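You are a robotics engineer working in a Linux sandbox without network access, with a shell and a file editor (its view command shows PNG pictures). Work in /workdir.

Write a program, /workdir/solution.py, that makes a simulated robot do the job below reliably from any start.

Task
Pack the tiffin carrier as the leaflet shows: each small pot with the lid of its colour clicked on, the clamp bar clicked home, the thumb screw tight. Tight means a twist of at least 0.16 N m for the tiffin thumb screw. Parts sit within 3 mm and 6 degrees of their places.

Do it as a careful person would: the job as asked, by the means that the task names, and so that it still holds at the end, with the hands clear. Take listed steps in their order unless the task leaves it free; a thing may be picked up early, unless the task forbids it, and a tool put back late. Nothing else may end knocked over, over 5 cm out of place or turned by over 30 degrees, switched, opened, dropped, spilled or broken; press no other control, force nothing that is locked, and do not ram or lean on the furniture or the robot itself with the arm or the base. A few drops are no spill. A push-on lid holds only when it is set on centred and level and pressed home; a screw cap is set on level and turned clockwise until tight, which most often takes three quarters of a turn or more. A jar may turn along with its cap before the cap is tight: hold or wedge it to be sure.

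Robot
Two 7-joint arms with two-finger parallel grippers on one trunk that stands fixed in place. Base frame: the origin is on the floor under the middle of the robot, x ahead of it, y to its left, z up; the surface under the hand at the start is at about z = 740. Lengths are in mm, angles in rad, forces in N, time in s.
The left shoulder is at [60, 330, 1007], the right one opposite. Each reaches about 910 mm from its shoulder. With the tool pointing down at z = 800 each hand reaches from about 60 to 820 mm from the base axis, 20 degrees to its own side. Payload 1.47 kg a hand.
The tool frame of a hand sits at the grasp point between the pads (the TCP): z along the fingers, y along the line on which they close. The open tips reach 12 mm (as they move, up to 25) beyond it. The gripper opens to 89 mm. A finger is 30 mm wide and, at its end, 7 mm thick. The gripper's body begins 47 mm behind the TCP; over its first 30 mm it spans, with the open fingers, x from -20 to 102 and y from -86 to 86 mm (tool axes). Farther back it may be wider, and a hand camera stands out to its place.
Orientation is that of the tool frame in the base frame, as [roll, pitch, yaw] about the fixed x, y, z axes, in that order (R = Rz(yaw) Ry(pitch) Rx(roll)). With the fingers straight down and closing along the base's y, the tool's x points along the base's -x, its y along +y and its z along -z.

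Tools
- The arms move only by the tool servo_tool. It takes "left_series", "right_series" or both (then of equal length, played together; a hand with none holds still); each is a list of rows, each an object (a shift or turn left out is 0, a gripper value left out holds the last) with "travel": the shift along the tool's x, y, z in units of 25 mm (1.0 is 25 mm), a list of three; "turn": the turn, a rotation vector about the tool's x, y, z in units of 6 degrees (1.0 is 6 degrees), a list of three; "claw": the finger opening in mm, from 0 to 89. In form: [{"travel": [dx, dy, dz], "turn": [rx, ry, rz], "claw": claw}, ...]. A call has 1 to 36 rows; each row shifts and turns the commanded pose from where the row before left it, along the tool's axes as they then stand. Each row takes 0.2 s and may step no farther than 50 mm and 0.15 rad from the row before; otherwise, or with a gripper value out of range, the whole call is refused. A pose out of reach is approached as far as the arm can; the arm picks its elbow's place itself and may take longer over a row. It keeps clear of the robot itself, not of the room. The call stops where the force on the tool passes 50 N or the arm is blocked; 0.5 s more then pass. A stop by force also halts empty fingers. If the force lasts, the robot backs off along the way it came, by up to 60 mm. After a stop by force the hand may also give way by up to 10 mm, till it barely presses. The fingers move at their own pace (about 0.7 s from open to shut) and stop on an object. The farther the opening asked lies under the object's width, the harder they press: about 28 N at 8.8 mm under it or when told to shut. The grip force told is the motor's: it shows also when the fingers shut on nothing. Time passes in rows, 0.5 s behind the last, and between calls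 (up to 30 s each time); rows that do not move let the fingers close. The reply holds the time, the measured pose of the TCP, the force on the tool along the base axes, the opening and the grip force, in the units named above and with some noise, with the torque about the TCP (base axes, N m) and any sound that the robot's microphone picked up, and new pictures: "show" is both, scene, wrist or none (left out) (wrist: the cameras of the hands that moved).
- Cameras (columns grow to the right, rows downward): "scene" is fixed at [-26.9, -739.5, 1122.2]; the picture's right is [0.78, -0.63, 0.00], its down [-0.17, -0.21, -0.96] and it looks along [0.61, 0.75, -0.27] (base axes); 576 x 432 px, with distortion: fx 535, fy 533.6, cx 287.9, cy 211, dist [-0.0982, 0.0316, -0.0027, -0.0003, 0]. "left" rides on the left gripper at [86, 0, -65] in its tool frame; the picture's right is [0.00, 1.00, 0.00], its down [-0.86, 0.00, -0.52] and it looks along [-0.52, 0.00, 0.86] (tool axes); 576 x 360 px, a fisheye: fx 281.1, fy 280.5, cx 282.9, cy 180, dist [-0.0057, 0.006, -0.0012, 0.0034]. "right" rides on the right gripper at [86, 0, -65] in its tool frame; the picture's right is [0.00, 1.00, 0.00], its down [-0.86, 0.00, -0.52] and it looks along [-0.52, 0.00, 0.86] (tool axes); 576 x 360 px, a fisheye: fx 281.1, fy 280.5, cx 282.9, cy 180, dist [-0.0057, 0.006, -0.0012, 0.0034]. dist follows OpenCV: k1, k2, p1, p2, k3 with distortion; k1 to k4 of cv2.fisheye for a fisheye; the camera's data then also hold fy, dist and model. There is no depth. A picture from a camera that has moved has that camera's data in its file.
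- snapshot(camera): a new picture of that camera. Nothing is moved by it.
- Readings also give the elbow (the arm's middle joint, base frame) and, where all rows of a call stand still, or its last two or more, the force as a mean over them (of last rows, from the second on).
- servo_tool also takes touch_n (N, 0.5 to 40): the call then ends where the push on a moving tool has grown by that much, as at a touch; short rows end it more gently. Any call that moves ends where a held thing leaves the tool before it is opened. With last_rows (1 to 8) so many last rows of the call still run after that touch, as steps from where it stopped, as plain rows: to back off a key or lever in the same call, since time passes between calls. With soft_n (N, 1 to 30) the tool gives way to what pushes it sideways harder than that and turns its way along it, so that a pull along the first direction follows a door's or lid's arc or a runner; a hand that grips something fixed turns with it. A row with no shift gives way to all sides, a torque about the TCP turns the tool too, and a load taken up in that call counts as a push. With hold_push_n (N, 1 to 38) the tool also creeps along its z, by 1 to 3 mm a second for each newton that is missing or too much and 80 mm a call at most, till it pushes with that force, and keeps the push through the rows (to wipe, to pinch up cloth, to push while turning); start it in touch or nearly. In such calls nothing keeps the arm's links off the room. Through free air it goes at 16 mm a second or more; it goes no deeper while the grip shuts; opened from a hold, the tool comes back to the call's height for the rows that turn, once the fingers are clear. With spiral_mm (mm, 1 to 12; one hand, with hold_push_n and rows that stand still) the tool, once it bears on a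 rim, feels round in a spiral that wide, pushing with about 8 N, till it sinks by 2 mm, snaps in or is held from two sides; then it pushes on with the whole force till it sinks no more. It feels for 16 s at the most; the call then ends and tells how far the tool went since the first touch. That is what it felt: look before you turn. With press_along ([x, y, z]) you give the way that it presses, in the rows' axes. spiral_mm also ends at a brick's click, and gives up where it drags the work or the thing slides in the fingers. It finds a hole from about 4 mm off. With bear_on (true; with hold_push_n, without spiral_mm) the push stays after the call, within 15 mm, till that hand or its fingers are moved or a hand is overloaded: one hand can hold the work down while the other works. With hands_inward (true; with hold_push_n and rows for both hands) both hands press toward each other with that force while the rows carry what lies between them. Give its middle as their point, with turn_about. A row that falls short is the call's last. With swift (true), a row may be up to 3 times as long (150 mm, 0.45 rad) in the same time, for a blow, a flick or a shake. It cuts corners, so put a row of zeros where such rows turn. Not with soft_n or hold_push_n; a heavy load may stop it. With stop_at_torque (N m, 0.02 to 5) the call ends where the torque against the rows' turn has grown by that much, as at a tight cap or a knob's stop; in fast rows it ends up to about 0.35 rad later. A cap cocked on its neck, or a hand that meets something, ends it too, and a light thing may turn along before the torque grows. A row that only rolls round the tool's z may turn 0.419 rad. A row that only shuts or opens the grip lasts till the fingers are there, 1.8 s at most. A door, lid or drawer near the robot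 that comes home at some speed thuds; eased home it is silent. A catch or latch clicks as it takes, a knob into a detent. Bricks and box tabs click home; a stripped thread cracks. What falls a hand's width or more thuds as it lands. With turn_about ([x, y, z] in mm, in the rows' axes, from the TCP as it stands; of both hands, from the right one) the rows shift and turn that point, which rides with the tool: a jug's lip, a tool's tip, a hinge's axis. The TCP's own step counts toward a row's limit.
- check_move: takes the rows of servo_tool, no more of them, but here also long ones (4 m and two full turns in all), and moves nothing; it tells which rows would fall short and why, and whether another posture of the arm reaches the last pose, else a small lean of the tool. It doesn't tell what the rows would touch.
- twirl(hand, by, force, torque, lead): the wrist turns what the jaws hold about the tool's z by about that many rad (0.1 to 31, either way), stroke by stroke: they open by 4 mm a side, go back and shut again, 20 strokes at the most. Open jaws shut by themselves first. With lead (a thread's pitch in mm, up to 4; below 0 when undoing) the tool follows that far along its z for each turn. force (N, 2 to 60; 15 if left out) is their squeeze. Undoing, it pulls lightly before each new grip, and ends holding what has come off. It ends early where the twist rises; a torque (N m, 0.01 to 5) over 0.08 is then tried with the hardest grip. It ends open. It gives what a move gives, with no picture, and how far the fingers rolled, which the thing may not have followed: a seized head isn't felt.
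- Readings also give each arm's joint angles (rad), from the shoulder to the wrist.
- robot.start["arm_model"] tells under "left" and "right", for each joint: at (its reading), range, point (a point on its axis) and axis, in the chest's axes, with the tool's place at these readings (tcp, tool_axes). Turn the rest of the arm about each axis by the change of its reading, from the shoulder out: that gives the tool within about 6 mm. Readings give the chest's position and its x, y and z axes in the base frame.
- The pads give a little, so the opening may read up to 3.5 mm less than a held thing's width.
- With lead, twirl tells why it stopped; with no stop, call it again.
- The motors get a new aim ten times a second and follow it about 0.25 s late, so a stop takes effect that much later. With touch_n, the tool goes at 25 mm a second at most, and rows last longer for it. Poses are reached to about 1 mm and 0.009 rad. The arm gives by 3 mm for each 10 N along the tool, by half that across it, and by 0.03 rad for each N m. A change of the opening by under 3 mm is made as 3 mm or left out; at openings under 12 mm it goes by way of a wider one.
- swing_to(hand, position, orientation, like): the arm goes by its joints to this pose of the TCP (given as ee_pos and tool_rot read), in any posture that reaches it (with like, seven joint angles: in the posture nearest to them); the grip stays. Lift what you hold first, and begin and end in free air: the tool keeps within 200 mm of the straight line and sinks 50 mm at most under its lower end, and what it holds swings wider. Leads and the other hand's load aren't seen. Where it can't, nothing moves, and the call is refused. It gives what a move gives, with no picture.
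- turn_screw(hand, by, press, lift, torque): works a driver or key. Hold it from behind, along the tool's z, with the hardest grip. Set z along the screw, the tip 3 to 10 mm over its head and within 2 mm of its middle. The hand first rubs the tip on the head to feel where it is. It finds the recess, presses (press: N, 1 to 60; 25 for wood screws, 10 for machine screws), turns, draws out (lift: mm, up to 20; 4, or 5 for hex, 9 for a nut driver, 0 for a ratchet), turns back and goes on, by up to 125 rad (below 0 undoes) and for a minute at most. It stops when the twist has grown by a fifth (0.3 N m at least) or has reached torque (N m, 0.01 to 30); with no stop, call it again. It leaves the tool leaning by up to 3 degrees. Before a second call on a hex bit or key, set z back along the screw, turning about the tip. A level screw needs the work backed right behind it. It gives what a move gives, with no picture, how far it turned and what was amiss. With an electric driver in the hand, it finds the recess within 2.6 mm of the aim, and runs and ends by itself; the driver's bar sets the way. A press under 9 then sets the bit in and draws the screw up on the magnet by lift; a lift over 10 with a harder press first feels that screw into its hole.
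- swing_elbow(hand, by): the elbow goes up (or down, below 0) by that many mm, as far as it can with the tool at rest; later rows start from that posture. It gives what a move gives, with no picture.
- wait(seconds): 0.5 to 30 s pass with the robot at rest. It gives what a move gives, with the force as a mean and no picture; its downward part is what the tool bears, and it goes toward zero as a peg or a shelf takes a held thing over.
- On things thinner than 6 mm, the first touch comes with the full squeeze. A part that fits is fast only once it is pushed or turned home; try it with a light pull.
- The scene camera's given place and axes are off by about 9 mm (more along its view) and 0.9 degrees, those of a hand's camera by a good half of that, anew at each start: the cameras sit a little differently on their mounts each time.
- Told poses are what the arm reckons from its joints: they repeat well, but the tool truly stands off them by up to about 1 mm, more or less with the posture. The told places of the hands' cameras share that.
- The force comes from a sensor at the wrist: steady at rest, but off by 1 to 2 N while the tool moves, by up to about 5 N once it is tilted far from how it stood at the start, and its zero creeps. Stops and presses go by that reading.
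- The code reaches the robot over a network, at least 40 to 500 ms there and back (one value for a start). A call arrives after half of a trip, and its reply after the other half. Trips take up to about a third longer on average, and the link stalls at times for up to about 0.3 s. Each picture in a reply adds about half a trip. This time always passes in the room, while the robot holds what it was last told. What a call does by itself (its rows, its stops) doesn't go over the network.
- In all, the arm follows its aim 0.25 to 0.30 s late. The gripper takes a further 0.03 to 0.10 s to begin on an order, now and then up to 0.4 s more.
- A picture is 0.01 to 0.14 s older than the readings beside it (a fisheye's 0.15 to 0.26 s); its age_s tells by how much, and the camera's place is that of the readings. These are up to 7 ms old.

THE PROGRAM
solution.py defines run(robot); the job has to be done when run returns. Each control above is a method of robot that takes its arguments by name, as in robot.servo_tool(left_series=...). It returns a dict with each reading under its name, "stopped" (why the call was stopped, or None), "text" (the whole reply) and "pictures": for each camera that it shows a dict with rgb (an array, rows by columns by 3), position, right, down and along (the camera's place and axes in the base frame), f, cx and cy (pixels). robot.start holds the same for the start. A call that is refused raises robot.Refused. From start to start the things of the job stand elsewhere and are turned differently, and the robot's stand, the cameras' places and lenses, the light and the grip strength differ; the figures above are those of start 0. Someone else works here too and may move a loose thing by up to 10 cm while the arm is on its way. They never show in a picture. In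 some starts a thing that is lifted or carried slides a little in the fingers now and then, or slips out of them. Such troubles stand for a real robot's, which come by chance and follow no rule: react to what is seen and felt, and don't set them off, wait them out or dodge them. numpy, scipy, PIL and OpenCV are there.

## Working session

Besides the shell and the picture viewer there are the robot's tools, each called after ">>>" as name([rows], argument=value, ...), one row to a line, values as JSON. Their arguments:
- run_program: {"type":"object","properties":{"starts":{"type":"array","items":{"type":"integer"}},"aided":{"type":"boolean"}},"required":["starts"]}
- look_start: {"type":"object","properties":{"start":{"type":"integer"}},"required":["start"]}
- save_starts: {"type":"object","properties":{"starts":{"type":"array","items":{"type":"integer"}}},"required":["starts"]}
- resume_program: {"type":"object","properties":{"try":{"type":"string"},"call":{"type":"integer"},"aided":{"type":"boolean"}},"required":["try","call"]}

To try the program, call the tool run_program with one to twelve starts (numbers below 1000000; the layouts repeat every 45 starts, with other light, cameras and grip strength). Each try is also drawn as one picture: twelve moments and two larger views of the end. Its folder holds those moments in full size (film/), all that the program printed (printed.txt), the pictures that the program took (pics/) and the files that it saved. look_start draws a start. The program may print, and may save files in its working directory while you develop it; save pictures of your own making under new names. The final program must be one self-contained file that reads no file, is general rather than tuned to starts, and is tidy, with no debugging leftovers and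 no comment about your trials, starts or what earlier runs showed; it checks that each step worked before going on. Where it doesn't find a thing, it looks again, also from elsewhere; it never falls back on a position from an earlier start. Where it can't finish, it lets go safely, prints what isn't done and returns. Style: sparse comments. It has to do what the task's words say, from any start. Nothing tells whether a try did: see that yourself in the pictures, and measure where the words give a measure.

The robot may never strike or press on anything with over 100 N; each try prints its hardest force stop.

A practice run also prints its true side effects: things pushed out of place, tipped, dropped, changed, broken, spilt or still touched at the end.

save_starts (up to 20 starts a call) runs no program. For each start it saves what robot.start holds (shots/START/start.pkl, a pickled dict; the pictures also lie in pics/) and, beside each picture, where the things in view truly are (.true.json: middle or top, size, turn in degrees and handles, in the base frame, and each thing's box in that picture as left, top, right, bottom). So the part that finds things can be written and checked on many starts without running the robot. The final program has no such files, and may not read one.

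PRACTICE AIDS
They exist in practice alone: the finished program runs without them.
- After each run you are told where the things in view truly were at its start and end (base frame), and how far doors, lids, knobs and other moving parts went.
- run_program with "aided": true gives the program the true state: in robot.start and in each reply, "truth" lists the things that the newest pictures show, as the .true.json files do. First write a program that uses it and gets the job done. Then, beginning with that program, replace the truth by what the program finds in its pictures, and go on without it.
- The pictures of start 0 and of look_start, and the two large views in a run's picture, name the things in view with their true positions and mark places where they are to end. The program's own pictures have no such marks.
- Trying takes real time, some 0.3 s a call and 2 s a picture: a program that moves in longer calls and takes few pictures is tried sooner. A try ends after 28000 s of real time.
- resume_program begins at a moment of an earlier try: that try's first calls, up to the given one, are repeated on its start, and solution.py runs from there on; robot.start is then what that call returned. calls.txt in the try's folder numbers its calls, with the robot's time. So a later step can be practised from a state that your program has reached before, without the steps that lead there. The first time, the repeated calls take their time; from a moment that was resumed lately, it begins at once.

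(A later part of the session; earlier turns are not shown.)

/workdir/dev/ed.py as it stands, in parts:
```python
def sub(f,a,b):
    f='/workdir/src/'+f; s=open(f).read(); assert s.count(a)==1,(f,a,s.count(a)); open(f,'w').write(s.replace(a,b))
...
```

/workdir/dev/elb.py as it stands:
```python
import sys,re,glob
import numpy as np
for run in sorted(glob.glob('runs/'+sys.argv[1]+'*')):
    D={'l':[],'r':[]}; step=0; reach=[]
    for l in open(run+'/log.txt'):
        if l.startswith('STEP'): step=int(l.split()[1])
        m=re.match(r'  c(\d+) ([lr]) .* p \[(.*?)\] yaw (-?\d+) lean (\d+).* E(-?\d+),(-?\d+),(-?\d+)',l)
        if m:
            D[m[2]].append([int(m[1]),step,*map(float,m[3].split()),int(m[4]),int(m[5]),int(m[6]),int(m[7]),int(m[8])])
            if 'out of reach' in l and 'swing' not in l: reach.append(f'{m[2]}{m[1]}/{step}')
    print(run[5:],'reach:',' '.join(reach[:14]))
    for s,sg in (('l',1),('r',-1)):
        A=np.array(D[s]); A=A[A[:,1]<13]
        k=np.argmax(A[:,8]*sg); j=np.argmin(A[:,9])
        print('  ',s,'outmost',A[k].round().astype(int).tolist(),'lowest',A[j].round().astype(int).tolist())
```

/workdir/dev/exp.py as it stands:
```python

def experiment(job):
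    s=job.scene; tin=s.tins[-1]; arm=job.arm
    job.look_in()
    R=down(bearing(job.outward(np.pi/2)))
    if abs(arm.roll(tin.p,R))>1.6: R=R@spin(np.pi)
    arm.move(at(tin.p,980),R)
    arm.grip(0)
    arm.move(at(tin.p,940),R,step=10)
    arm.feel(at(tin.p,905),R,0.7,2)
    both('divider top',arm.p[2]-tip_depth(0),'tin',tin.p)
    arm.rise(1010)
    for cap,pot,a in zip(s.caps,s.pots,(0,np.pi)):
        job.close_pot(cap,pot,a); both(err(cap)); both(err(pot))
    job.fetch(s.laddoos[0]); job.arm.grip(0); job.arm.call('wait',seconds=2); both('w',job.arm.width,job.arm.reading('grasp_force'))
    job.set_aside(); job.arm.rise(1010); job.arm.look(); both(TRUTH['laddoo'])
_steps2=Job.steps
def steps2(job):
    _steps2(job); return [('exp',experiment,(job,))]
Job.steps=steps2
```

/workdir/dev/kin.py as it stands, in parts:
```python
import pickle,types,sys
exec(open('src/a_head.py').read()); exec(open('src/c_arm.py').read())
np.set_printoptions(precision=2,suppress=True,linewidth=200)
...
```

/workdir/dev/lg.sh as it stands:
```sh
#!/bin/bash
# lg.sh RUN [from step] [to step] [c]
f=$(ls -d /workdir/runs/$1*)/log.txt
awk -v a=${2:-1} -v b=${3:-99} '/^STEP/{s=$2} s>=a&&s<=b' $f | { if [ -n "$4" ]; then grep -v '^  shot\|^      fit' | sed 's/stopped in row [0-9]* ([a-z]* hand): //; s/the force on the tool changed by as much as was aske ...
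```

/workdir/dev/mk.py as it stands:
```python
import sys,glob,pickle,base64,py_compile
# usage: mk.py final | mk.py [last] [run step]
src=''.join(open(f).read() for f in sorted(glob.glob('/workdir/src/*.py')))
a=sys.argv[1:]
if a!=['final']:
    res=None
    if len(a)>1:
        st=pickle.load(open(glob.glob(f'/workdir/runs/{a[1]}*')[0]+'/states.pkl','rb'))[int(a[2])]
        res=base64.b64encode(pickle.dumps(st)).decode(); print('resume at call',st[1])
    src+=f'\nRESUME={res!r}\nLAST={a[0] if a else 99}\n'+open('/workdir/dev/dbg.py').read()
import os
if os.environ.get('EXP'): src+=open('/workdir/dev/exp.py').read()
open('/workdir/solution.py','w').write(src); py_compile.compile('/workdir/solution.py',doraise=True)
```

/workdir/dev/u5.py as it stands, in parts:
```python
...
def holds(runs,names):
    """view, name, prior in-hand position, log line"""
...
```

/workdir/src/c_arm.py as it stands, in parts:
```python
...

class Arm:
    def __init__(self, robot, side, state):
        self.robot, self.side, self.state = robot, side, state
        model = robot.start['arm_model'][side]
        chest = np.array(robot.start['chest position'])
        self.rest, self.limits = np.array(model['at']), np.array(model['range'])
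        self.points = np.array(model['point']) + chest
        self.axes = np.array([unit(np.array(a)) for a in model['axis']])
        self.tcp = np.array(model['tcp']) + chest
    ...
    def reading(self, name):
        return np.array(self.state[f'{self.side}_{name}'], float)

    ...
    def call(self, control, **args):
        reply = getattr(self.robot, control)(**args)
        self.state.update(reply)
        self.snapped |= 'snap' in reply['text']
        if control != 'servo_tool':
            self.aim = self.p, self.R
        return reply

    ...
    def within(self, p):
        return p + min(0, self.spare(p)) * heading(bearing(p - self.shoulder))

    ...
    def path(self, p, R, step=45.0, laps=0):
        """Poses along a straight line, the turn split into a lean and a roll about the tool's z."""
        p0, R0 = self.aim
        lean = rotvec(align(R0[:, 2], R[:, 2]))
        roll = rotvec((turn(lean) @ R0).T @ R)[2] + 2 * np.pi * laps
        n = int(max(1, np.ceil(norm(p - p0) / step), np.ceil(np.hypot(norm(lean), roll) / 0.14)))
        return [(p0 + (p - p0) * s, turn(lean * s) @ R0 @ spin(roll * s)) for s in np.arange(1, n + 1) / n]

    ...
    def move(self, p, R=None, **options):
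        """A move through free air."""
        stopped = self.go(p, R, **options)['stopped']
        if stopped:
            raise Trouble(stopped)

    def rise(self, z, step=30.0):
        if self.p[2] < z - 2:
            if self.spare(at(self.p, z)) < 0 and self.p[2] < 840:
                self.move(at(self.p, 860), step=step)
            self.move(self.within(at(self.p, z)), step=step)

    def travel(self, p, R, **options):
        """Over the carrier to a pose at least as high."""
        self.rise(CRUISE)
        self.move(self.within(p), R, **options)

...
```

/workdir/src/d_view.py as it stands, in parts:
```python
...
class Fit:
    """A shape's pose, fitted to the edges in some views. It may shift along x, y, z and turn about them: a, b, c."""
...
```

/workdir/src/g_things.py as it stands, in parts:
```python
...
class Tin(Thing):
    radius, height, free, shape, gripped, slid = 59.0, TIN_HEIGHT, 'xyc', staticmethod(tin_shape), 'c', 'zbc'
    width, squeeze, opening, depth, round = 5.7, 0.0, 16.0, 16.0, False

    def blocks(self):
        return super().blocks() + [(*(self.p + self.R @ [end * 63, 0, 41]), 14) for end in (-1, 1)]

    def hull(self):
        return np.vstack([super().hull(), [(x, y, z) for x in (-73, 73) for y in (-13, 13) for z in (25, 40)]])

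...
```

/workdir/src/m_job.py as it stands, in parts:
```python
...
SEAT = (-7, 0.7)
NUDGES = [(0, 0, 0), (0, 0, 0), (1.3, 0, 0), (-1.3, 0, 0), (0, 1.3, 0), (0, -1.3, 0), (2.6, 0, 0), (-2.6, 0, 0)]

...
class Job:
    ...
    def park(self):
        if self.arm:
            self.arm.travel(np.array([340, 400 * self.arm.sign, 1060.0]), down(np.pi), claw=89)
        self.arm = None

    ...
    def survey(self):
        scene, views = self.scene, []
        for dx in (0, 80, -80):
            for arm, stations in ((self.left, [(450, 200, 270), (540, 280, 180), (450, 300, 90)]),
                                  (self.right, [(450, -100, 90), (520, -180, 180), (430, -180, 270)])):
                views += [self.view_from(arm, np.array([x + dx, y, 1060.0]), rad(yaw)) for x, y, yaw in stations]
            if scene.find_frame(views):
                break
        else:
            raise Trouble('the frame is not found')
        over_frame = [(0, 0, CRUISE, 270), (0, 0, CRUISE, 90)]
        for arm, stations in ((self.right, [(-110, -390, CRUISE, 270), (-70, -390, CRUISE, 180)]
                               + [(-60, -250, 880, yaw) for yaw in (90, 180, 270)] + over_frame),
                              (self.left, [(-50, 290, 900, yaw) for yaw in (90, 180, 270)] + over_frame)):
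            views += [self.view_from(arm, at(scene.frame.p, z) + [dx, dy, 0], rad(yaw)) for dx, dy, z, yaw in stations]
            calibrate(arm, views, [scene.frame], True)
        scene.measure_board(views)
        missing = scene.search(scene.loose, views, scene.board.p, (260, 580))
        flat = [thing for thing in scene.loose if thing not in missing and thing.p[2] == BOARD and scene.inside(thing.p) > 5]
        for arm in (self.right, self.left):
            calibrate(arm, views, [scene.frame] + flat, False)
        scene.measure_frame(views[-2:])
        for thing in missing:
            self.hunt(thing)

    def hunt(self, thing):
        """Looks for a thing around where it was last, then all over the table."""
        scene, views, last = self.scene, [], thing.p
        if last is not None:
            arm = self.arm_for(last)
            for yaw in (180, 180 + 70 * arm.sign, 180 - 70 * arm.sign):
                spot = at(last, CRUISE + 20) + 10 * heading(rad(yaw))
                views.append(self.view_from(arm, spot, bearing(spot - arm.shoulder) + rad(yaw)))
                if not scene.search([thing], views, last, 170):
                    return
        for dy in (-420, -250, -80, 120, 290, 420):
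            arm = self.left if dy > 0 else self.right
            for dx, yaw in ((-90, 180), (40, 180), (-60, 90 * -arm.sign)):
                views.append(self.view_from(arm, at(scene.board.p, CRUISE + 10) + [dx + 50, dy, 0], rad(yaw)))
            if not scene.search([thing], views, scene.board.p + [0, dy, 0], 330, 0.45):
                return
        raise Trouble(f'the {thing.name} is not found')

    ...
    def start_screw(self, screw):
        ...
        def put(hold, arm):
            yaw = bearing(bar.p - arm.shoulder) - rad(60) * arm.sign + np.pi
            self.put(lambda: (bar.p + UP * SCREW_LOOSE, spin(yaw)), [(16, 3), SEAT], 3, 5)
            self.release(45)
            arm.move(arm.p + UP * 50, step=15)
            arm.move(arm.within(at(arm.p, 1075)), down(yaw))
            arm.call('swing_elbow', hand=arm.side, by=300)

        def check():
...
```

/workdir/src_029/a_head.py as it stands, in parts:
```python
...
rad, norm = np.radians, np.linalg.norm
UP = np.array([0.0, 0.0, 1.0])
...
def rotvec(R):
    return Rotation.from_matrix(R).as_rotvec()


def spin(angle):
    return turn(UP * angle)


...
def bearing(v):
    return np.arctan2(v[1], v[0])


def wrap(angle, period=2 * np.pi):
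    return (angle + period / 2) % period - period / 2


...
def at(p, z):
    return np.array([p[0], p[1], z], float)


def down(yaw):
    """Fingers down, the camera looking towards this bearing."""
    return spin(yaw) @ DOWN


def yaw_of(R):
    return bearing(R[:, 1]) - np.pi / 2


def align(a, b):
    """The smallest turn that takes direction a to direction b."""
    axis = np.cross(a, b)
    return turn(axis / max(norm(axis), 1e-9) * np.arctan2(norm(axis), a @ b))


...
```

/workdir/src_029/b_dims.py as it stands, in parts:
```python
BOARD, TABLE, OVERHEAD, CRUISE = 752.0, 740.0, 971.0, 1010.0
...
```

```bash
cd /workdir && for r in 031_start3 031_start2 031_start4 031_start6; do echo == $r; grep "mount" runs/$r/log.txt | head -1; awk '/^STEP/{s=$2} s>=1&&s<=4' runs/$r/log.txt | awk '/^    take .* tin/{t=$0} /^      fit/{f=f" | "$0} /^    hold/{if(!(seen[$2]++)){sub(/.*err/,"",t); print "T" t; print f; h=$0; sub(/ax.*err/,"",h); print h}; f=""}' | tr -s ' ' | sed 's/fit //g; s/tilt.*//' | cut -c1-220; done
```

```text
== 031_start3
    mount [ 0.5  0.3  0.  -6.6 -2.6  5.2  0. ]
T [-0.9 0. 0.5] dyaw -0.6 
 | zbc 8 sc 0.60 n 118 dp [-0.6 -0. 3.1] dr [ 0. -1. 0.9] | zbc 22 sc 0.60 n 118 dp [-0.6 -0. 3.1] dr [ 0. -1. 0.9] | c 5 sc 0.22 n 117 dp [0. 0. 0.] dr [-0. -0. 1.8]
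 hold rice tin [ -0.6 -56.1 56.6] [-0.5 1.9 -2.9] dyaw -0.3 
T [-0.9 0.1 0.5] dyaw -0.5 
 | zbc 8 sc 0.48 n 121 dp [-0.6 -0. 1.5] dr [ 0. -0.9 0.3] | zbc 22 sc 0.48 n 121 dp [-0.6 -0. 1.5] dr [ 0. -0.9 0.3] | c 5 sc 0.31 n 122 dp [0. 0. 0.] dr [-0. -0. 1.6]
 hold dal tin [ -0.1 -56. 53.3] [ 0.7 -0.1 0.4] dyaw -1.9 
T [-0.7 -0.2 0.5] dyaw 0.5 
 | zbc 8 sc 0.58 n 124 dp [ 0.2 -0. 1.2] dr [-0. 0.2 -0.6] | zbc 22 sc 0.60 n 124 dp [ 0.2 -0. 1.2] dr [-0. 0.3 -0.6] | c 5 sc 0.41 n 123 dp [0. 0. 0.] dr [-0. 0. -1.1]
 hold egg curry tin [-0.1 56.2 54. ] [0.4 0.6 0.8] dyaw 2.2 
T [-0.5 0.5 0.5] dyaw -1.0 
 | zbc 8 sc 0.46 n 122 dp [-0.6 -0. 2.1] dr [-0. -0.9 0.1] | zbc 22 sc 0.46 n 122 dp [-0.6 -0. 2.1] dr [ 0. -0.9 0.1] | c 5 sc 0.35 n 121 dp [0. 0. 0.] dr [ 0. -0. 1.6]
 hold divided tin [ -0. -56.3 53.1] [0.5 0.3 0.3] dyaw -2.3 
== 031_start2
    mount [-0.2  0.5 -0.3  5.  -0.6 -6.  -0.3]
T [-0.3 -0.6 0.5] dyaw 0.1 
 | zbc 8 sc 0.43 n 122 dp [ 0.3 -0. 1.1] dr [-0. 0.5 -0.6] | zbc 22 sc 0.45 n 122 dp [ 0.3 -0. 1.1] dr [-0. 0.4 -0.6] | c 5 sc 0.27 n 120 dp [0. 0. 0.] dr [ 0. -0. -0.9]
 hold rice tin [ 0.2 56.2 53.5] [ 0.5 -0.7 0.1] dyaw 0.6 
T [ 0. -0.7 0.5] dyaw -0.5 
 | zbc 8 sc 0.63 n 123 dp [-0.4 0. 1.9] dr [-0. -0.6 -0.6] | zbc 22 sc 0.63 n 123 dp [-0.4 0. 1.9] dr [-0. -0.7 -0.6] | c 5 sc 0.28 n 122 dp [0. 0. 0.] dr [-0. -0. 1.2]
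 hold dal tin [ -0.1 -56.1 53.3] [-0.3 -1. 1.4] dyaw -1.7 
T [0.4 0. 0.5] dyaw -0.2 
 | zbc 8 sc 0.56 n 124 dp [ 0.3 -0. 0.6] dr [-0. 0.4 -1.4] | zbc 22 sc 0.57 n 124 dp [ 0.3 -0. 0.6] dr [-0. 0.4 -1.6] | c 5 sc 0.43 n 124 dp [0. 0. 0.] dr [ 0. -0. -1.7]
 hold egg curry tin [-0. 56.3 53.4] [ 0.3 -0.6 0.4] dyaw 1.5 
T [0.5 0.9 0.5] dyaw -1.0 
 | zbc 8 sc 0.52 n 121 dp [-0.9 0. 1. ] dr [ 0. -1.4 -1.7] | zbc 22 sc 0.52 n 121 dp [-0.9 0. 1. ] dr [ 0. -1.4 -1.7] | c 5 sc 0.36 n 121 dp [0. 0. 0.] dr [-0. 0. -0.5]
 hold divided tin [ 0.1 -56.1 53.4] [-0.5 -0.9 0.3] dyaw -0.9 
== 031_start4
    mount [-0.7  0.1 -0.7  0.7  2.2 -4.4 -0. ]
T [0.2 0. 0.5] dyaw -0.3 
 | zbc 8 sc 0.60 n 123 dp [ 0.2 -0. 3.6] dr [-0. 0.4 -1.4] | zbc 22 sc 0.60 n 123 dp [ 0.2 -0. 3.6] dr [-0. 0.4 -1.4] | c 5 sc 0.22 n 118 dp [0. 0. 0.] dr [ 0. -0. -2.7]
 hold rice tin [ 0.2 56.3 56.9] [ 1.3 0. -0.5] dyaw 1.0 
T [0. 0.3 0.5] dyaw -0.5 
 | zbc 8 sc 0.64 n 120 dp [-0.1 0. 0.6] dr [-0. -0.2 -0.8] | zbc 22 sc 0.64 n 120 dp [-0.1 0. 0.6] dr [-0. -0.2 -0.8] | c 5 sc 0.55 n 121 dp [0. 0. 0.] dr [-0. 0. -1.3]
 hold dal tin [-0.5 56.2 53.8] [1.3 0.3 0.5] dyaw 1.1 
T [-0.2 0.6 0.5] dyaw 0.2 
 | zbc 8 sc 0.84 n 122 dp [-0. -0. 1.1] dr [-0. -0. -0.1] | zbc 22 sc 0.84 n 123 dp [-0. -0. 1.1] dr [-0. -0. -0.1] | c 5 sc 0.47 n 123 dp [0. 0. 0.] dr [ 0. -0. -0.7]
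 hold egg curry tin [ 0.2 56.2 53.8] [ 0.6 -0.3 1.6] dyaw 0.6 
T [0.6 0.7 0.5] dyaw -0.5 
 | zbc 8 sc 0.63 n 118 dp [-0.8 0. 1.1] dr [ 0. -1.3 -0.7] | zbc 22 sc 0.63 n 118 dp [-0.8 0. 1.1] dr [-0. -1.3 -0.7] | c 5 sc 0.31 n 118 dp [0. 0. 0.] dr [ 0. -0. 0.8]
 hold divided tin [ -0. -56.2 53.7] [1. 0.7 0.7] dyaw -0.8 
== 031_start6
    mount [-0.1  0.1 -0.1  8.7  4.7 -6.   0. ]
T [-0.5 0.3 0.5] dyaw -0.7 
 | zbc 8 sc 0.60 n 118 dp [-0.3 0. 1.9] dr [-0. -0.4 -0.8] | zbc 22 sc 0.60 n 118 dp [-0.3 0. 1.9] dr [-0. -0.5 -0.8] | c 5 sc 0.28 n 116 dp [0. 0. 0.] dr [-0. 0. 0.6]
 hold rice tin [ -0. -56.4 53.3] [0.7 0.8 0.8] dyaw -1.5 
T [-0.3 0.4 0.5] dyaw -1.1 
 | zbc 8 sc 0.65 n 117 dp [-0.5 0. 1.3] dr [-0. -0.8 -0.8] | zbc 22 sc 0.65 n 117 dp [-0.5 0. 1.3] dr [-0. -0.9 -0.9] | c 5 sc 0.39 n 116 dp [0. 0. 0.] dr [-0. 0. 0.5]
 hold dal tin [ 0.1 -56.2 53.3] [-0.1 0.5 0.5] dyaw -0.8 
T [-0.2 -0. 0.5] dyaw -0.3 
 | zbc 8 sc 0.77 n 121 dp [-0.4 -0. 0.4] dr [-0. -0.7 0.1] | zbc 22 sc 0.75 n 121 dp [-0.4 0. 0.4] dr [-0. -0.6 0. ] | c 5 sc 0.77 n 120 dp [0. 0. 0.] dr [-0. -0. -0.5]
 hold egg curry tin [-0.2 56. 53.6] [-0.6 -0.3 0.9] dyaw 0.4 
T [-0.5 -0.1 0.5] dyaw 0.1 
 | zbc 8 sc 0.67 n 118 dp [-0.5 0. 0.9] dr [-0. -0.8 -0.5] | zbc 22 sc 0.68 n 118 dp [-0.5 0. 0.9] dr [-0. -0.8 -0.5] | c 5 sc 0.50 n 117 dp [0. 0. 0.] dr [-0. -0. 0.6]
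 hold divided tin [ 0. -56.2 53.3] [ 0.6 0.3 -0. ] dyaw -1.0 
```

```bash
cd /workdir && python3 dev/mk.py >/dev/null; cat dev/off.py | head -20; cat > dev/v1.py <<'E'
import sys; sys.path.insert(0,'dev')
from u5 import *
RUNS=['026_start0','026_start1']+['029_start%d'%s for s in (7,8)]+['031_start%d'%s for s in (2,3,4,6)]
H=holds(RUNS,('rice tin','dal tin','egg curry tin','divided tin'))
res={}
for v,name,h,F,run in H:
    t=v.truth[name]; rel=wrap(rad(t['yaw'])-yaw_of(v.R),np.pi); nom=rad(15*round(np.degrees(rel)/15))
    R=align(UP,-v.R[:,2])@spin(yaw_of(v.R)+nom); p=v.p+v.R@[0,np.sign(h[1])*56.2,53.3]
    def e(p,R):
        d=v.R.T@(p+R[:,2]*22.3-t['centre']); return [d[0],d[1]*np.sign(h[1]),d[2],wrap(np.degrees(bearing(R[:,0]))-t['yaw'],180)*np.sign(h[1])]
    res.setdefault('prior',[]).append(e(p,R)+[0])
    for free in ('c','zbc','xzbc','xyc','xyzc','yzc','xyzabc','yzabc','zabc'):
        f=Fit([v],tin_shape,p,R,free,(8,4,2.5,2),v.R,12); res.setdefault(free,[]).append(e(f.p,f.R)+[f.score])
np.set_printoptions(precision=2,suppress=True,linewidth=200)
for k,a in res.items():
    a=np.array(a); print('%-7s'%k,'mean',a.mean(0),'sd',a.std(0),'max',np.abs(a).max(0)[:4])
E
python3 dev/v1.py
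```

```text
import pickle,sys,types,glob,time
for f in sorted(glob.glob('src/*.py')):
    if f<'src/m': exec(open(f).read())
sys.path.insert(0,'dev'); from show import sheet
np.set_printoptions(precision=2,suppress=True,linewidth=200)
RUNS={int(p.split('start')[1]):p for p in glob.glob('runs/018_*')+glob.glob('runs/019_*')}
class FakeArm:
    def __init__(s,side): s.mount=np.zeros(7); s.wood=WOOD; s.side=side
def load(path):
    arms={s:FakeArm(s) for s in('left','right')}
    S=pickle.load(open(path+'/shots.pkl','rb')); V=[]; T={}
    for s in S:
        a=arms[s['side']]; a.p=s['p']; a.width=s['w']
        v=View(s['pic'],a); v.raw=s['pic']['rgb']; v.tag=s['tag']; v.truth=s.get('truth'); V.append(v)
        for t in s.get('truth') or []: T[(t['name'],tuple(t['centre']))]=t
    return V,list(T.values()),arms
def overlay(v,shape,R,p,k=3,marks=None,box=None):
    cs=shape(R.T@(v.eye-p)); uv=np.vstack([v.project(p+c[0]@R.T) for c in cs])
    im=cv2.resize(v.raw,None,fx=k,fy=k,interpolation=cv2.INTER_CUBIC)
    for u in uv: cv2.circle(im,tuple(((u+.5)*k-.5).round().astype(int).tolist()),1,(0,255,255),-1)
prior   mean [-0.19  0.43 -0.54  0.36  0.  ] sd [0.59 0.43 0.63 0.48 0.  ] max [1.65 1.28 2.97 1.47]
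c       mean [-0.19  0.43 -0.54  1.36  0.37] sd [0.59 0.43 0.63 0.5  0.1 ] max [1.65 1.28 2.97 2.61]
zbc     mean [-0.15  0.43  0.6   0.6   0.62] sd [0.62 0.43 0.69 0.63 0.09] max [1.55 1.28 2.99 1.74]
xzbc    mean [0.35 0.43 0.47 0.84 0.65] sd [1.13 0.43 0.55 0.66 0.08] max [2.83 1.28 1.56 2.45]
xyc     mean [ 0.46 -0.86 -0.54  0.25  0.64] sd [0.85 0.71 0.63 0.65 0.12] max [2.24 2.25 2.97 2.03]
xyzc    mean [ 0.3  -0.37  0.07  0.34  0.7 ] sd [0.9  0.82 0.79 0.77 0.1 ] max [2.05 2.46 2.23 2.34]
yzc     mean [-0.19 -0.42  0.37  0.14  0.64] sd [0.59 0.85 0.62 0.57 0.1 ] max [1.65 2.44 2.36 1.61]
xyzabc  mean [0.17 0.58 1.   0.64 0.74] sd [1.36 1.3  1.31 0.64 0.08] max [3.13 3.5  3.49 2.2 ]
yzabc   mean [-0.25  0.86  1.49  0.51  0.72] sd [0.62 1.23 1.   0.74 0.08] max [1.53 3.97 3.63 2.32]
zabc    mean [-0.21  0.27  0.95  0.29  0.72] sd [0.62 0.43 0.64 0.48 0.09] max [1.54 1.12 2.97 1.21]
```

```bash
cd /workdir && cat >> dev/v1.py <<'E'
A=[]
for v,name,h,F,run in H:
    t=v.truth[name]; rel=wrap(rad(t['yaw'])-yaw_of(v.R),np.pi); nom=rad(15*round(np.degrees(rel)/15))
    R=align(UP,-v.R[:,2])@spin(yaw_of(v.R)+nom); p=v.p+v.R@[0,np.sign(h[1])*56.2,53.3]
    f=Fit([v],tin_shape,p,R,'zabc',(8,4,2.5,2),v.R,12)
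    d=np.degrees(v.R.T@rotvec(f.R@R.T)); A.append([d[0]*np.sign(h[1]),d[1],d[2]*np.sign(h[1]),(v.R.T@(f.p-p))[2],t['tilt'],np.degrees(np.arccos(f.R[2,2])),np.degrees(np.arccos(R[2,2]))])
A=np.array(A); print(A.mean(0),A.std(0),np.abs(A).max(0))
H=holds(RUNS,('clamp bar',)); res={}
for v,name,h,F,run in H:
    t=v.truth['tiffin clamp bar']
    R=align(UP,-v.R[:,2])@spin(yaw_of(v.R)); p=v.p+v.R@[0,0,h[2]]
    def e(p,R):
        d=v.R.T@(p+R[:,2]*8-t['centre']); return [d[0],d[1],d[2],wrap(np.degrees(bearing(R[:,0]))-t['yaw'],180)]
    res.setdefault('prior',[]).append(e(p,R)+[0])
    for free in ('x','xy','xyc','xz','xzb','xyzbc'):
        f=Fit([v],bar_shape,p,R,free,(8,4,2.5,2),v.R,12); res.setdefault(free,[]).append(e(f.p,f.R)+[f.score])
for k,a in res.items():
    a=np.array(a); print('%-7s'%k,'mean',a.mean(0),'sd',a.std(0),'max',np.abs(a).max(0)[:4],len(a))
E
python3 dev/v1.py | tail -8; dev/lg.sh 031_start2 11 12 c | grep "take frame\|hold clamp\|carrier" | cut -c1-130;  dev/lg.sh 031_start4 11 12 c | grep "take frame" | cut -c1-130
```

```text
[-0.87  0.11  0.07  1.48  0.56  1.04  0.24] [0.39 0.51 0.63 0.77 0.5  0.33 0.14] [1.71 1.2  1.87 3.54 1.   1.73 0.62]
prior   mean [-0.29 -0.14  0.1   0.02  0.  ] sd [1.07 0.5  0.34 0.33 0.  ] max [2.21 1.1  0.6  0.74] 8
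x       mean [-0.18 -0.14  0.1   0.02  0.7 ] sd [0.56 0.5  0.34 0.33 0.08] max [1.   1.1  0.6  0.74] 8
xy      mean [-0.18  0.02  0.1   0.02  0.71] sd [0.56 0.6  0.34 0.33 0.07] max [1.   0.95 0.6  0.74] 8
xyc     mean [-0.17  0.04  0.1  -0.    0.7 ] sd [0.56 0.6  0.34 0.38 0.07] max [1.   0.93 0.6  0.77] 8
xz      mean [-0.12 -0.14 -0.06  0.02  0.73] sd [0.59 0.5  0.41 0.33 0.06] max [1.13 1.1  0.88 0.74] 8
xzb     mean [ 0.11 -0.14 -0.2   0.02  0.72] sd [0.74 0.5  0.49 0.33 0.09] max [1.4  1.1  1.17 0.74] 8
xyzbc   mean [ 0.05 -0.03 -0.13  0.08  0.71] sd [0.71 0.54 0.42 0.33 0.09] max [1.18 0.83 1.1  0.76] 8
 carrier True divided tin [448.7 138.6 878.3] err [-0.3 -0.4 0.8] dyaw -0.1 tilt 0/0
 take frame [449.1 140.1 752. ] err [0.1 0.1 0. ] dyaw -0.4 tilt 0/0 sc 0.84 n 159
 hold clamp bar [-0.1 -0.2 27.6] ax [-0.1 0.4] [447.5 139.9 976.4] err [-0.5 -0.1 -0.6] dyaw -0.6 tilt 0/0
 carrier True lid [448.7 138.8 918.3] err [-0.3 -0.2 -0.7] dyaw 0.0 tilt 0/0
 hold clamp bar [-0.1 -0.2 27.6] ax [-0.1 0.4] [449. 140.1 977.5] err [-0. -0.9 -0.5] dyaw 0.1 tilt 0/0
 carrier True lid [448.6 138.8 918.3] err [-0.4 -0.2 -0.7] dyaw 0.0 tilt 0/0
 hold clamp bar [-0.1 -0.3 27.6] ax [-0.1 0.4] [449.1 139.8 977.6] err [ 0.1 -0.2 -0.4] dyaw -0.4 tilt 0/0
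 carrier True lid [448.8 138.9 918.3] err [-0.2 -0.1 -0.7] dyaw 0.0 tilt 0/0
 hold clamp bar [-0.1 -0.3 27.6] ax [-0.1 0.4] [448.9 139.8 977.7] err [-0. -0.2 -0.3] dyaw -0.6 tilt 0/0
 carrier True lid [448.4 138.6 918.3] err [-0.6 -0.4 -0.7] dyaw 0.0 tilt 0/0
 carrier True lid [448.6 139.1 918.3] err [-0.4 0.1 -0.7] dyaw 0.0 tilt 0/0
 take frame [549.5 88.5 752. ] err [ 0.5 -1.5 0. ] dyaw -0.1 tilt 0/0 sc 0.65 n 150
```

```bash
cd /workdir && awk '/^STEP/{s=$2} s==6' runs/031_start4/log.txt | grep "fit\|hold\|take" | tr -s ' ' | cut -c1-130; for r in runs/031_*; do echo $r; awk '/^STEP/{s=$2} s>=5' $r/log.txt | awk '/^    hold/{if(!(seen[s $2 $3 $4]++)){h=$0; sub(/ax [^]]*\] [^]]*\]/,"",h); sub(/dyaw.*/,"",h); printf "%s;", h}}' | tr -s ' ' | sed 's/hold//g'; echo; done
```

```text
 take chutney pot [353.3 146.7 752. ] err [ 0.3 -0.3 0. ] dyaw 0.0 tilt 0/0 sc 0.63 n 123
 take chutney pot [353.1 146.4 752. ] err [ 0.1 -0.6 0. ] dyaw 0.0 tilt 0/0 sc 0.61 n 246
 take chutney pot [353. 146.2 752. ] err [ 0. -0.8 0. ] dyaw 0.0 tilt 0/0 sc 0.63 n 246
 fit xyzb 8 sc 0.66 n 76 dp [-1.2 0.2 1.7] dr [-0. -0.3 -0. ]
 fit xyzb 22 sc 0.33 n 57 dp [-3. 0.2 -9.2] dr [ -0. -40.9 -0. ]
 fit xy 5 sc 0.66 n 75 dp [0.1 0.3 0. ] dr [0. 0. 0.]
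 hold chutney pot [ 6.3 0.3 38.7] ax [-0.1 0.1] [582.4 90. 972.1] err [ 0.4 -1. 0.1] dyaw 0.0 tilt 0/0
 fit xyzb 8 sc 0.64 n 80 dp [-0.7 -0.1 4. ] dr [-0. -1.1 -0. ]
 fit xyzb 22 sc 0.61 n 80 dp [-0.7 -0.1 4. ] dr [-0. -1.1 0. ]
 fit xy 5 sc 0.29 n 74 dp [ 2.9 -0.4 0. ] dr [0. 0. 0.]
 hold chutney pot [ 5.6 0.2 42.7] ax [1. 0.1] [581.9 90.2 967.9] err [-0.9 -0.8 -0.1] dyaw 0.0 tilt 1/0
 take chutney pot [583.1 90.3 883.3] err [ 0.1 -0.7 0.3] dyaw 0.0 tilt 0/0 sc 0.46 n 84
runs/031_start2
  pickle pot [-6.5 -0.2 39. ] err [-0.4 0.4 -0.1] ;  chutney pot [ 5.8 -0.2 38.9] err [0.1 0.6 0.2] ;  pickle pot lid [-5.6 -0.3 27.2] err [ 0.5 0.7 -0.3] ;  chutney pot lid [ 5.4 -0.3 26.4] err [ 0.3 -0.3 0.1] ;  first laddoo [ 0.3 -0.4 37.3] err [ 0.1 -0.4 0. ] ;  second laddoo [ 0.9 -0. 37.2] err [ 0.3 -0.1 -0.3] ;  lid [ 0.1 -0.3 37.8] err [-0.6 0.3 -0.5] ;  clamp bar [-0.1 -0.2 27.6] err [-0.5 -0.1 -0.6] ;  thumb screw [-6.8 -0.2 18.7] err [-0.1 0.5 -0. ] ;
runs/031_start3
  pickle pot [-6.4 -0.1 39.1] err [-0.7 0.4 0. ] ;  chutney pot [ 5.5 0.1 39.1] err [-0.1 0. -0.7] ;  pickle pot lid [-5. -0.1 26.2] err [0.1 0.8 0. ] ;  chutney pot lid [ 4.5 -0. 26.4] err [0.3 0.6 0.4] ;  first laddoo [-0. -0.3 37.1] err [-0.1 -1.1 -0.1] ;  second laddoo [-0.8 -0.5 37.6] err [-0.1 -1. -1.1] ;  second laddoo [-0.2 0.2 36.9] err [-0.2 1.6 -1. ] ;  lid [ 0. -0.1 37.5] err [-0. 0.1 0. ] ;  clamp bar [-0.2 0.2 27.9] err [-0.1 0.4 -0.2] ;  thumb screw [-7.8 -0.1 19.2] err [-0.7 1.2 -1. ] ;  thumb screw [-7.9 -0.2 19.2] err [-0.2 1.2 -0.8] ;
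runs/031_start4
  pickle pot [-5.9 0.1 39. ] err [ 0.2 -0.9 -0.2] ;  chutney pot [ 6.3 0.3 38.7] err [ 0.4 -1. 0.1] ;  pickle pot lid [-4.9 0.2 26.7] err [ 1. -1. -0.4] ;  chutney pot lid [ 4.6 0.3 26.4] err [ 0.5 -1.2 0.7] ;  first laddoo [-0.2 0.3 37.6] err [ 0.9 -1. -0.5] ;  second laddoo [ 0.4 0.3 36.9] err [ 0.6 -1. 0.3] ;  lid [-0.6 0.3 37.2] err [ 0.4 -0.7 -0.2] ;  clamp bar [ 2.4 0.2 18.4] err [ 0.8 -0.1 0.6] ;  thumb screw [-6.4 0.2 18.6] err [-0.6 0.3 0.5] ;
runs/031_start6
  pickle pot [-6.3 -0. 39.9] err [-1.1 0.1 -0.3] ;  chutney pot [ 5.9 0. 38.9] err [-0.2 -0.2 -0.1] ;  pickle pot lid [-5.1 -0.1 27.3] err [ 0.3 0.3 -0.2] ;  chutney pot lid [ 4.9 -0.1 26.4] err [ 0.6 0.3 -0.1] ;  first laddoo [-0.4 0. 37.1] err [ 0.2 -1.2 -0.4] ;  second laddoo [-0.5 0.3 36.7] err [-0.1 -0.6 0.3] ;  lid [-0.3 0.1 37.3] err [-0.9 -0.4 0.1] ;  clamp bar [-0.4 0.1 28.1] err [ 0.2 -0.2 -0.3] ;  thumb screw [-7.5 0.1 19.3] err [-0.6 -0.4 0.5] ;
```

```bash
cd /workdir && python3 - <<'E'
import sys; sys.path.insert(0,'dev')
from ed import *
sub('g_things.py',"'c', 'zbc'","'zabc', 'zabc'")
sub('m_job.py',"NUDGES = [(0, 0, 0), (0, 0, 0), (1.3, 0, 0), (-1.3, 0, 0), (0, 1.3, 0), (0, -1.3, 0), (2.6, 0, 0), (-2.6, 0, 0)]",
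"NUDGES = 1.3 * np.array([(0, 0, 0), (0, 0, 0), (1, 0, 0), (-1, 0, 0), (0, 1, 0), (0, -1, 0),\n                         (1, 1, 0), (-1, -1, 0), (1, -1, 0), (-1, 1, 0), (2, 0, 0), (-2, 0, 0)])")
sub('c_arm.py','''    def travel(self, p, R, **options):
        """Over the carrier to a pose at least as high."""
        self.rise(CRUISE)
''','''    def retire(self):
        """Out of the other arm's way, with the elbow straight up."""
        self.rise(1075)
        try:
            self.call('swing_to', hand=self.side, position=[310, 390 * self.sign, 1090], orientation=[np.pi, 0, 0], like=UPRIGHT)
        except self.robot.Refused:
            self.move([320, 340 * self.sign, 1090], down(np.pi))

    def travel(self, p, R, **options):
        """Over the carrier to a pose at least as high. An elbow that has strayed towards the wall is set right first."""
        if self.sign * (self.reading('elbow') - self.shoulder)[1] > 150 or abs(self.q[0]) > 2.4:
            self.retire()
        self.rise(CRUISE)
''')
sub('c_arm.py','''class Arm:''','''UPRIGHT = [-0.2, -0.5, 0.0, 2.15, 0.0, 1.5, 0.0]


class Arm:''')
sub('m_job.py',"self.arm.travel(np.array([340, 400 * self.arm.sign, 1060.0]), down(np.pi), claw=89)","self.arm.retire()")
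sub('m_job.py','''            arm.move(arm.within(at(arm.p, 1075)), down(yaw))
            arm.call('swing_elbow', hand=arm.side, by=300)
''','''            arm.retire()
''')
sub('m_job.py','''        scene, views = self.scene, []
        for dx in (0, 80, -80):
''','''        scene, views = self.scene, []
        for arm in self.arms:
            arm.retire()
        for dx in (0, 80, -80):
''')
sub('m_job.py',"for dy in (-420, -250, -80, 120, 290, 420):","for dy in (-420, -250, -80, 110, 260, 390):")
E
python3 dev/mk.py
```

```text
(no output)
```

>>> run_program(starts=[4,10,14,15], aided=true)

```text
start 4: the program ran to its end; ended at 1019 s after 456 calls; force stops 0; side effects: none; picture: runs/032_start4/film.png
truly, at the start (base frame, mm): rice tin middle [589.0, 241.0, 774.0], turned 171.0 degrees; dal tin middle [646.0, 423.0, 774.0], turned 12.0 degrees; egg curry tin middle [469.0, 506.0, 774.0], turned -76.0 degrees; divided tin middle [420.0, 265.0, 774.0], turned -90.0 degrees; chutney pot middle [353.0, 147.0, 764.0], turned -76.0 degrees; laddoo middle [345.0, -70.0, 768.0], turned -101.0 degrees; pickle pot middle [416.0, 109.0, 764.0], turned 42.0 degrees; laddoo middle [532.0, -282.0, 768.0], turned -94.0 degrees; tiffin lid middle [660.0, -91.0, 765.0], turned 116.0 degrees; chutney pot lid middle [391.0, -320.0, 758.0], turned -177.0 degrees; pickle pot lid middle [491.0, -112.0, 758.0], turned -120.0 degrees; tiffin clamp bar middle [585.0, -255.0, 770.0], turned -90.0 degrees; tiffin thumb screw middle [411.0, -61.0, 767.0], turned 127.0 degrees; tiffin frame middle [550.0, 90.0, 856.0], turned -90.0 degrees; tiffin parts board middle [500.0, 90.0, 757.0], turned -90.0 degrees
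truly, at the end (base frame, mm): rice tin middle [549.0, 91.0, 780.0], turned -96.0 degrees; dal tin middle [549.0, 91.0, 820.0], turned 85.0 degrees; egg curry tin middle [549.0, 90.0, 860.0], turned 85.0 degrees; divided tin middle [549.0, 90.0, 900.0], turned -95.0 degrees; chutney pot middle [581.0, 87.0, 895.0], turned -131.0 degrees; laddoo middle [552.0, 124.0, 899.0], turned -51.0 degrees; laddoo middle [546.0, 56.0, 899.0], turned -13.0 degrees; tiffin lid middle [549.0, 90.0, 931.0], turned 61.0 degrees; chutney pot lid middle [581.0, 87.0, 904.0], turned 178.0 degrees; pickle pot lid middle [515.0, 92.0, 904.0], turned -145.0 degrees; tiffin clamp bar middle [549.0, 90.0, 957.0], turned -96.0 degrees; tiffin thumb screw middle [549.0, 90.0, 964.0], turned -89.0 degrees
  !! TROUBLE 58 stopped in row 7 (left hand): the held thing left the tool; the commanded pose is now the measured o
Trouble: stopped in row 7 (left hand): the held thing left the tool; the commanded pose is now the measured one
  !! TROUBLE 173 the divided tin does not sit in its place
Trouble: the divided tin does not sit in its place
steps done 15 calls 456 shots 100 1296s

start 10: the program ran to its end; ended at 1179 s after 448 calls; force stops 0; side effects: none; picture: runs/032_start10/film.png
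truly, at the start (base frame, mm): rice tin middle [535.0, 215.0, 774.0], turned -90.0 degrees; dal tin middle [587.0, 408.0, 774.0], turned -153.0 degrees; egg curry tin middle [378.0, 476.0, 774.0], turned 66.0 degrees; divided tin middle [367.0, 254.0, 774.0], turned -69.0 degrees; chutney pot middle [402.0, 85.0, 764.0], turned -126.0 degrees; laddoo middle [436.0, -263.0, 768.0], turned -7.0 degrees; pickle pot middle [296.0, -3.0, 764.0], turned 133.0 degrees; laddoo middle [488.0, -328.0, 768.0], turned -178.0 degrees; tiffin lid middle [508.0, -110.0, 765.0], turned -177.0 degrees; chutney pot lid middle [288.0, -105.0, 758.0], turned 26.0 degrees; pickle pot lid middle [314.0, -183.0, 758.0], turned -171.0 degrees; tiffin clamp bar middle [535.0, -305.0, 770.0], turned -90.0 degrees; tiffin thumb screw middle [321.0, -285.0, 767.0], turned 123.0 degrees; tiffin frame middle [500.0, 40.0, 856.0], turned -90.0 degrees; tiffin parts board middle [450.0, 40.0, 757.0], turned -90.0 degrees
truly, at the end (base frame, mm): rice tin middle [500.0, 38.0, 780.0], turned 87.0 degrees; dal tin middle [499.0, 38.0, 820.0], turned -93.0 degrees; egg curry tin middle [499.0, 38.0, 860.0], turned -93.0 degrees; divided tin middle [500.0, 39.0, 900.0], turned -94.0 degrees; chutney pot middle [534.0, 36.0, 895.0], turned 171.0 degrees; laddoo middle [501.0, 73.0, 899.0], turned 72.0 degrees; pickle pot middle [467.0, 39.0, 895.0], turned 110.0 degrees; laddoo middle [498.0, 5.0, 899.0], turned -79.0 degrees; tiffin lid middle [500.0, 39.0, 931.0], turned 150.0 degrees; chutney pot lid middle [534.0, 36.0, 904.0], turned 4.0 degrees; pickle pot lid middle [467.0, 39.0, 904.0], turned -173.0 degrees; tiffin clamp bar middle [500.0, 39.0, 957.0], turned -94.0 degrees; tiffin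 thumb screw middle [500.0, 39.0, 964.0], turned -87.0 degrees
  !! set_aside
steps done 15 calls 448 shots 97 1451s

start 14: the program ran to its end; ended at 1238 s after 599 calls; force stops 0; side effects: none; picture: runs/032_start14/film.png
truly, at the start (base frame, mm): rice tin middle [485.0, 165.0, 774.0], turned -90.0 degrees; dal tin middle [492.0, 397.0, 774.0], turned 139.0 degrees; egg curry tin middle [301.0, 429.0, 773.0], turned 10.0 degrees; divided tin middle [274.0, 146.0, 774.0], turned 91.0 degrees; chutney pot middle [369.0, -361.0, 764.0], turned -144.0 degrees; laddoo middle [302.0, -202.0, 768.0], turned -29.0 degrees; pickle pot middle [308.0, 20.0, 764.0], turned -36.0 degrees; laddoo middle [240.0, -307.0, 768.0], turned 110.0 degrees; tiffin lid middle [479.0, -207.0, 765.0], turned 94.0 degrees; chutney pot lid middle [246.0, -77.0, 758.0], turned -13.0 degrees; pickle pot lid middle [404.0, -426.0, 758.0], turned 174.0 degrees; tiffin clamp bar middle [485.0, -355.0, 770.0], turned -90.0 degrees; tiffin thumb screw middle [215.0, -187.0, 751.0], turned 157.0 degrees; tiffin frame middle [450.0, -10.0, 856.0], turned -90.0 degrees; tiffin parts board middle [400.0, -10.0, 757.0], turned -90.0 degrees
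truly, at the end (base frame, mm): rice tin middle [448.0, -11.0, 780.0], turned -91.0 degrees; dal tin middle [448.0, -12.0, 820.0], turned 89.0 degrees; egg curry tin middle [448.0, -12.0, 860.0], turned -92.0 degrees; divided tin middle [448.0, -11.0, 900.0], turned 89.0 degrees; tiffin lid middle [448.0, -12.0, 931.0], turned 82.0 degrees; tiffin clamp bar middle [449.0, -10.0, 957.0], turned 88.0 degrees; tiffin thumb screw middle [449.0, -10.0, 964.0], turned -30.0 degrees
  !! set_aside
  !! TROUBLE 505 the thumb screw does not go into its place
Trouble: the thumb screw does not go into its place
  !! set_aside
  !! set_aside
  !! set_aside
steps done 15 calls 599 shots 122 1569s

start 15: the program ran to its end; ended at 1062 s after 454 calls; force stops 0; side effects: none; picture: runs/032_start15/film.png
truly, at the start (base frame, mm): rice tin middle [535.0, 165.0, 774.0], turned -90.0 degrees; dal tin middle [568.0, 319.0, 774.0], turned 8.0 degrees; egg curry tin middle [349.0, 383.0, 774.0], turned -71.0 degrees; divided tin middle [350.0, 155.0, 774.0], turned 82.0 degrees; chutney pot middle [413.0, -122.0, 764.0], turned -93.0 degrees; laddoo middle [301.0, -62.0, 768.0], turned 34.0 degrees; pickle pot middle [462.0, -395.0, 764.0], turned -173.0 degrees; laddoo middle [375.0, -296.0, 768.0], turned -89.0 degrees; tiffin lid middle [535.0, -190.0, 765.0], turned -90.0 degrees; chutney pot lid middle [319.0, -310.0, 758.0], turned -26.0 degrees; pickle pot lid middle [368.0, -55.0, 758.0], turned -79.0 degrees; tiffin clamp bar middle [535.0, -355.0, 770.0], turned -90.0 degrees; tiffin thumb screw middle [364.0, -468.0, 759.0], turned -95.0 degrees; tiffin frame middle [500.0, -10.0, 856.0], turned -90.0 degrees; tiffin parts board middle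 [450.0, -10.0, 757.0], turned -90.0 degrees; tiffin leaflet middle [834.0, -21.0, 873.0], turned -102.0 degrees
truly, at the end (base frame, mm): rice tin middle [500.0, -12.0, 780.0], turned -91.0 degrees; dal tin middle [500.0, -12.0, 820.0], turned 89.0 degrees; egg curry tin middle [501.0, -11.0, 860.0], turned -90.0 degrees; divided tin middle [501.0, -11.0, 900.0], turned 89.0 degrees; chutney pot middle [534.0, -12.0, 895.0], turned -94.0 degrees; laddoo middle [501.0, -45.0, 899.0], turned 82.0 degrees; pickle pot middle [468.0, -13.0, 895.0], turned -173.0 degrees; laddoo middle [500.0, 22.0, 899.0], turned 1.0 degrees; tiffin lid middle [501.0, -12.0, 931.0], turned -100.0 degrees; chutney pot lid middle [534.0, -12.0, 904.0], turned -20.0 degrees; tiffin clamp bar middle [500.0, -10.0, 957.0], turned 89.0 degrees; tiffin thumb screw middle [500.0, -10.0, 964.0], turned -4.0 degrees
  !! TROUBLE 109 stopped in row 4 (left hand): the held thing left the tool; the commanded pose is now the measured o
Trouble: stopped in row 4 (left hand): the held thing left the tool; the commanded pose is now the measured one
  !! TROUBLE 110 stopped in row 1 (left hand): the held thing left the tool; the commanded pose is now the measured o
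Trouble: stopped in row 1 (left hand): the held thing left the tool; the commanded pose is now the measured one
  !! set_aside
steps done 15 calls 454 shots 98 1302s
```

```bash
cd /workdir && python3 dev/sum.py 032; python3 dev/elb.py 032 | cut -c1-150; for r in runs/032_*; do grep "take frame" $r/log.txt | sed 's/.*take frame \(\[[^]]*\]\).*dyaw \([-0-9.]*\).*/\1\2/' | tr -s ' ' | tr '\n' ' '; grep "twirl" $r/log.txt | sed 's/.*rolled: \([0-9.]*\).*/\1/' | tr '\n' ' '; echo; done
```

```text
032_start10 grip 6 snap 7:17 8:12 12:24 | 4:gone@124(divid) 5:gone@153(pickl) 6:aside@185 6:gone@196(pickl) 8:holderr@266[-2. 0.3 -3.] 10:off@327
032_start14 grip 6 snap 7:11 8:18 12:14 | 3:gone@100(egg) 10:off@304 10:aside@312 12:blocked@389 12:blocked@394 12:blocked@399 13:holderr@436[1.5 -2. -3.6] 13:blocked@439 13:blocked@445 13:blocked@451 13:blocked@457 13:blocked@463 13:blocked@469 13:blocked@475 13:blocked@481 13:blocked@487 13:blocked@493 13:blocked@499 13:blocked@505 13:TROUBLE@505 13:aside@505 13:aside@527 13:gone@540(thumb) 13:aside@550
032_start15 grip 7 snap 7:11 8:16 12:25 | 3:TROUBLE@109 3:TROUBLE@110 4:unnested@158 10:near[-1.6 0.6 0.] 13:aside@405
032_start4 grip 6 snap 7:17 8:15 12:26 | 1:heard: thud'] 1:TROUBLE@58 4:unnested@155 4:unnested@173 4:TROUBLE@173 4:unnested@177
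032_start10 reach: 
   l outmost [79, 2, 561, 458, 805, -153, 0, 209, 381, 1259] lowest [55, 1, 590, 215, 805, 90, 0, 242, 345, 1242]
   r outmost [2, 0, 436, -157, 1076, 0, 0, 92, -409, 1292] lowest [190, 6, 345, 123, 795, 150, 30, 233, -190, 1205]
032_start14 reach: 
   l outmost [126, 4, 217, 145, 1010, 90, 0, -94, 436, 1238] lowest [64, 1, 506, -9, 812, 91, 1, 278, 311, 1208]
   r outmost [274, 9, 240, -308, 1010, -180, 0, -41, -588, 1114] lowest [268, 9, 240, -307, 827, 180, 0, -91, -574, 1080]
032_start15 reach: 
   l outmost [145, 4, 293, 164, 1025, 81, 0, -73, 380, 1267] lowest [66, 1, 556, -12, 811, 89, 1, 290, 285, 1190]
   r outmost [3, 0, 399, -353, 1076, 0, 0, 34, -540, 1216] lowest [3, 0, 399, -353, 1076, 0, 0, 34, -540, 1216]
032_start4 reach: 
   l outmost [1, 0, 554, 322, 1075, 0, 0, 172, 487, 1233] lowest [90, 2, 634, 478, 805, -168, 0, 265, 374, 1219]
   r outmost [27, 0, 493, -163, 880, -90, 0, 220, -476, 1211] lowest [340, 10, 548, 124, 1008, -89, 0, 255, -167, 1163]
[501.5 38.1 752. ]0.0 [500. 40.1 752. ]0.0 [499.3 40.1 752. ]-0.1 [499.8 40. 752. ]-0.2 [499.5 40.4 752. ]-0.1 [499.6 40.2 752. ]-0.1 [499.8 39.5 752. ]-0.3 17.994 16.057 3.176 
[449.6 -22.1 752. ]0.0 [450. -10.1 752. ]0.1 [449.3 -10.6 752. ]-0.4 [449.1 -10.7 752. ]-0.4 [449. -10.2 752. ]-0.2 [449.3 -10.7 752. ]-0.6 [449.8 -11.3 752. ]-0.9 17.994 16.057 3.211 
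[506.2 -8.8 752. ]0.0 [500.2 -9.9 752. ]-0.1 [499.8 -10.1 752. ]-0.7 [500.8 -9. 752. ]0.5 [500.5 -9.4 752. ]0.2 [500.6 -9.5 752. ]0.2 [500.6 -9.5 752. ]0.1 [499.9 -8.6 752. ]0.6 17.994 16.057 3.194 
[553.7 87.1 752. ]0.0 [550.6 90.6 752. ]-0.1 [549.4 89.6 752. ]-1.0 [549.9 90.2 752. ]0.5 [550.4 89.6 752. ]0.5 [550.3 89.6 752. ]-0.5 [549.9 90. 752. ]0.0 [549.8 89.9 752. ]0.2 [550.1 90. 752. ]0.1 [549.4 89.1 752. ]-0.0 17.994 16.232 3.194 
```

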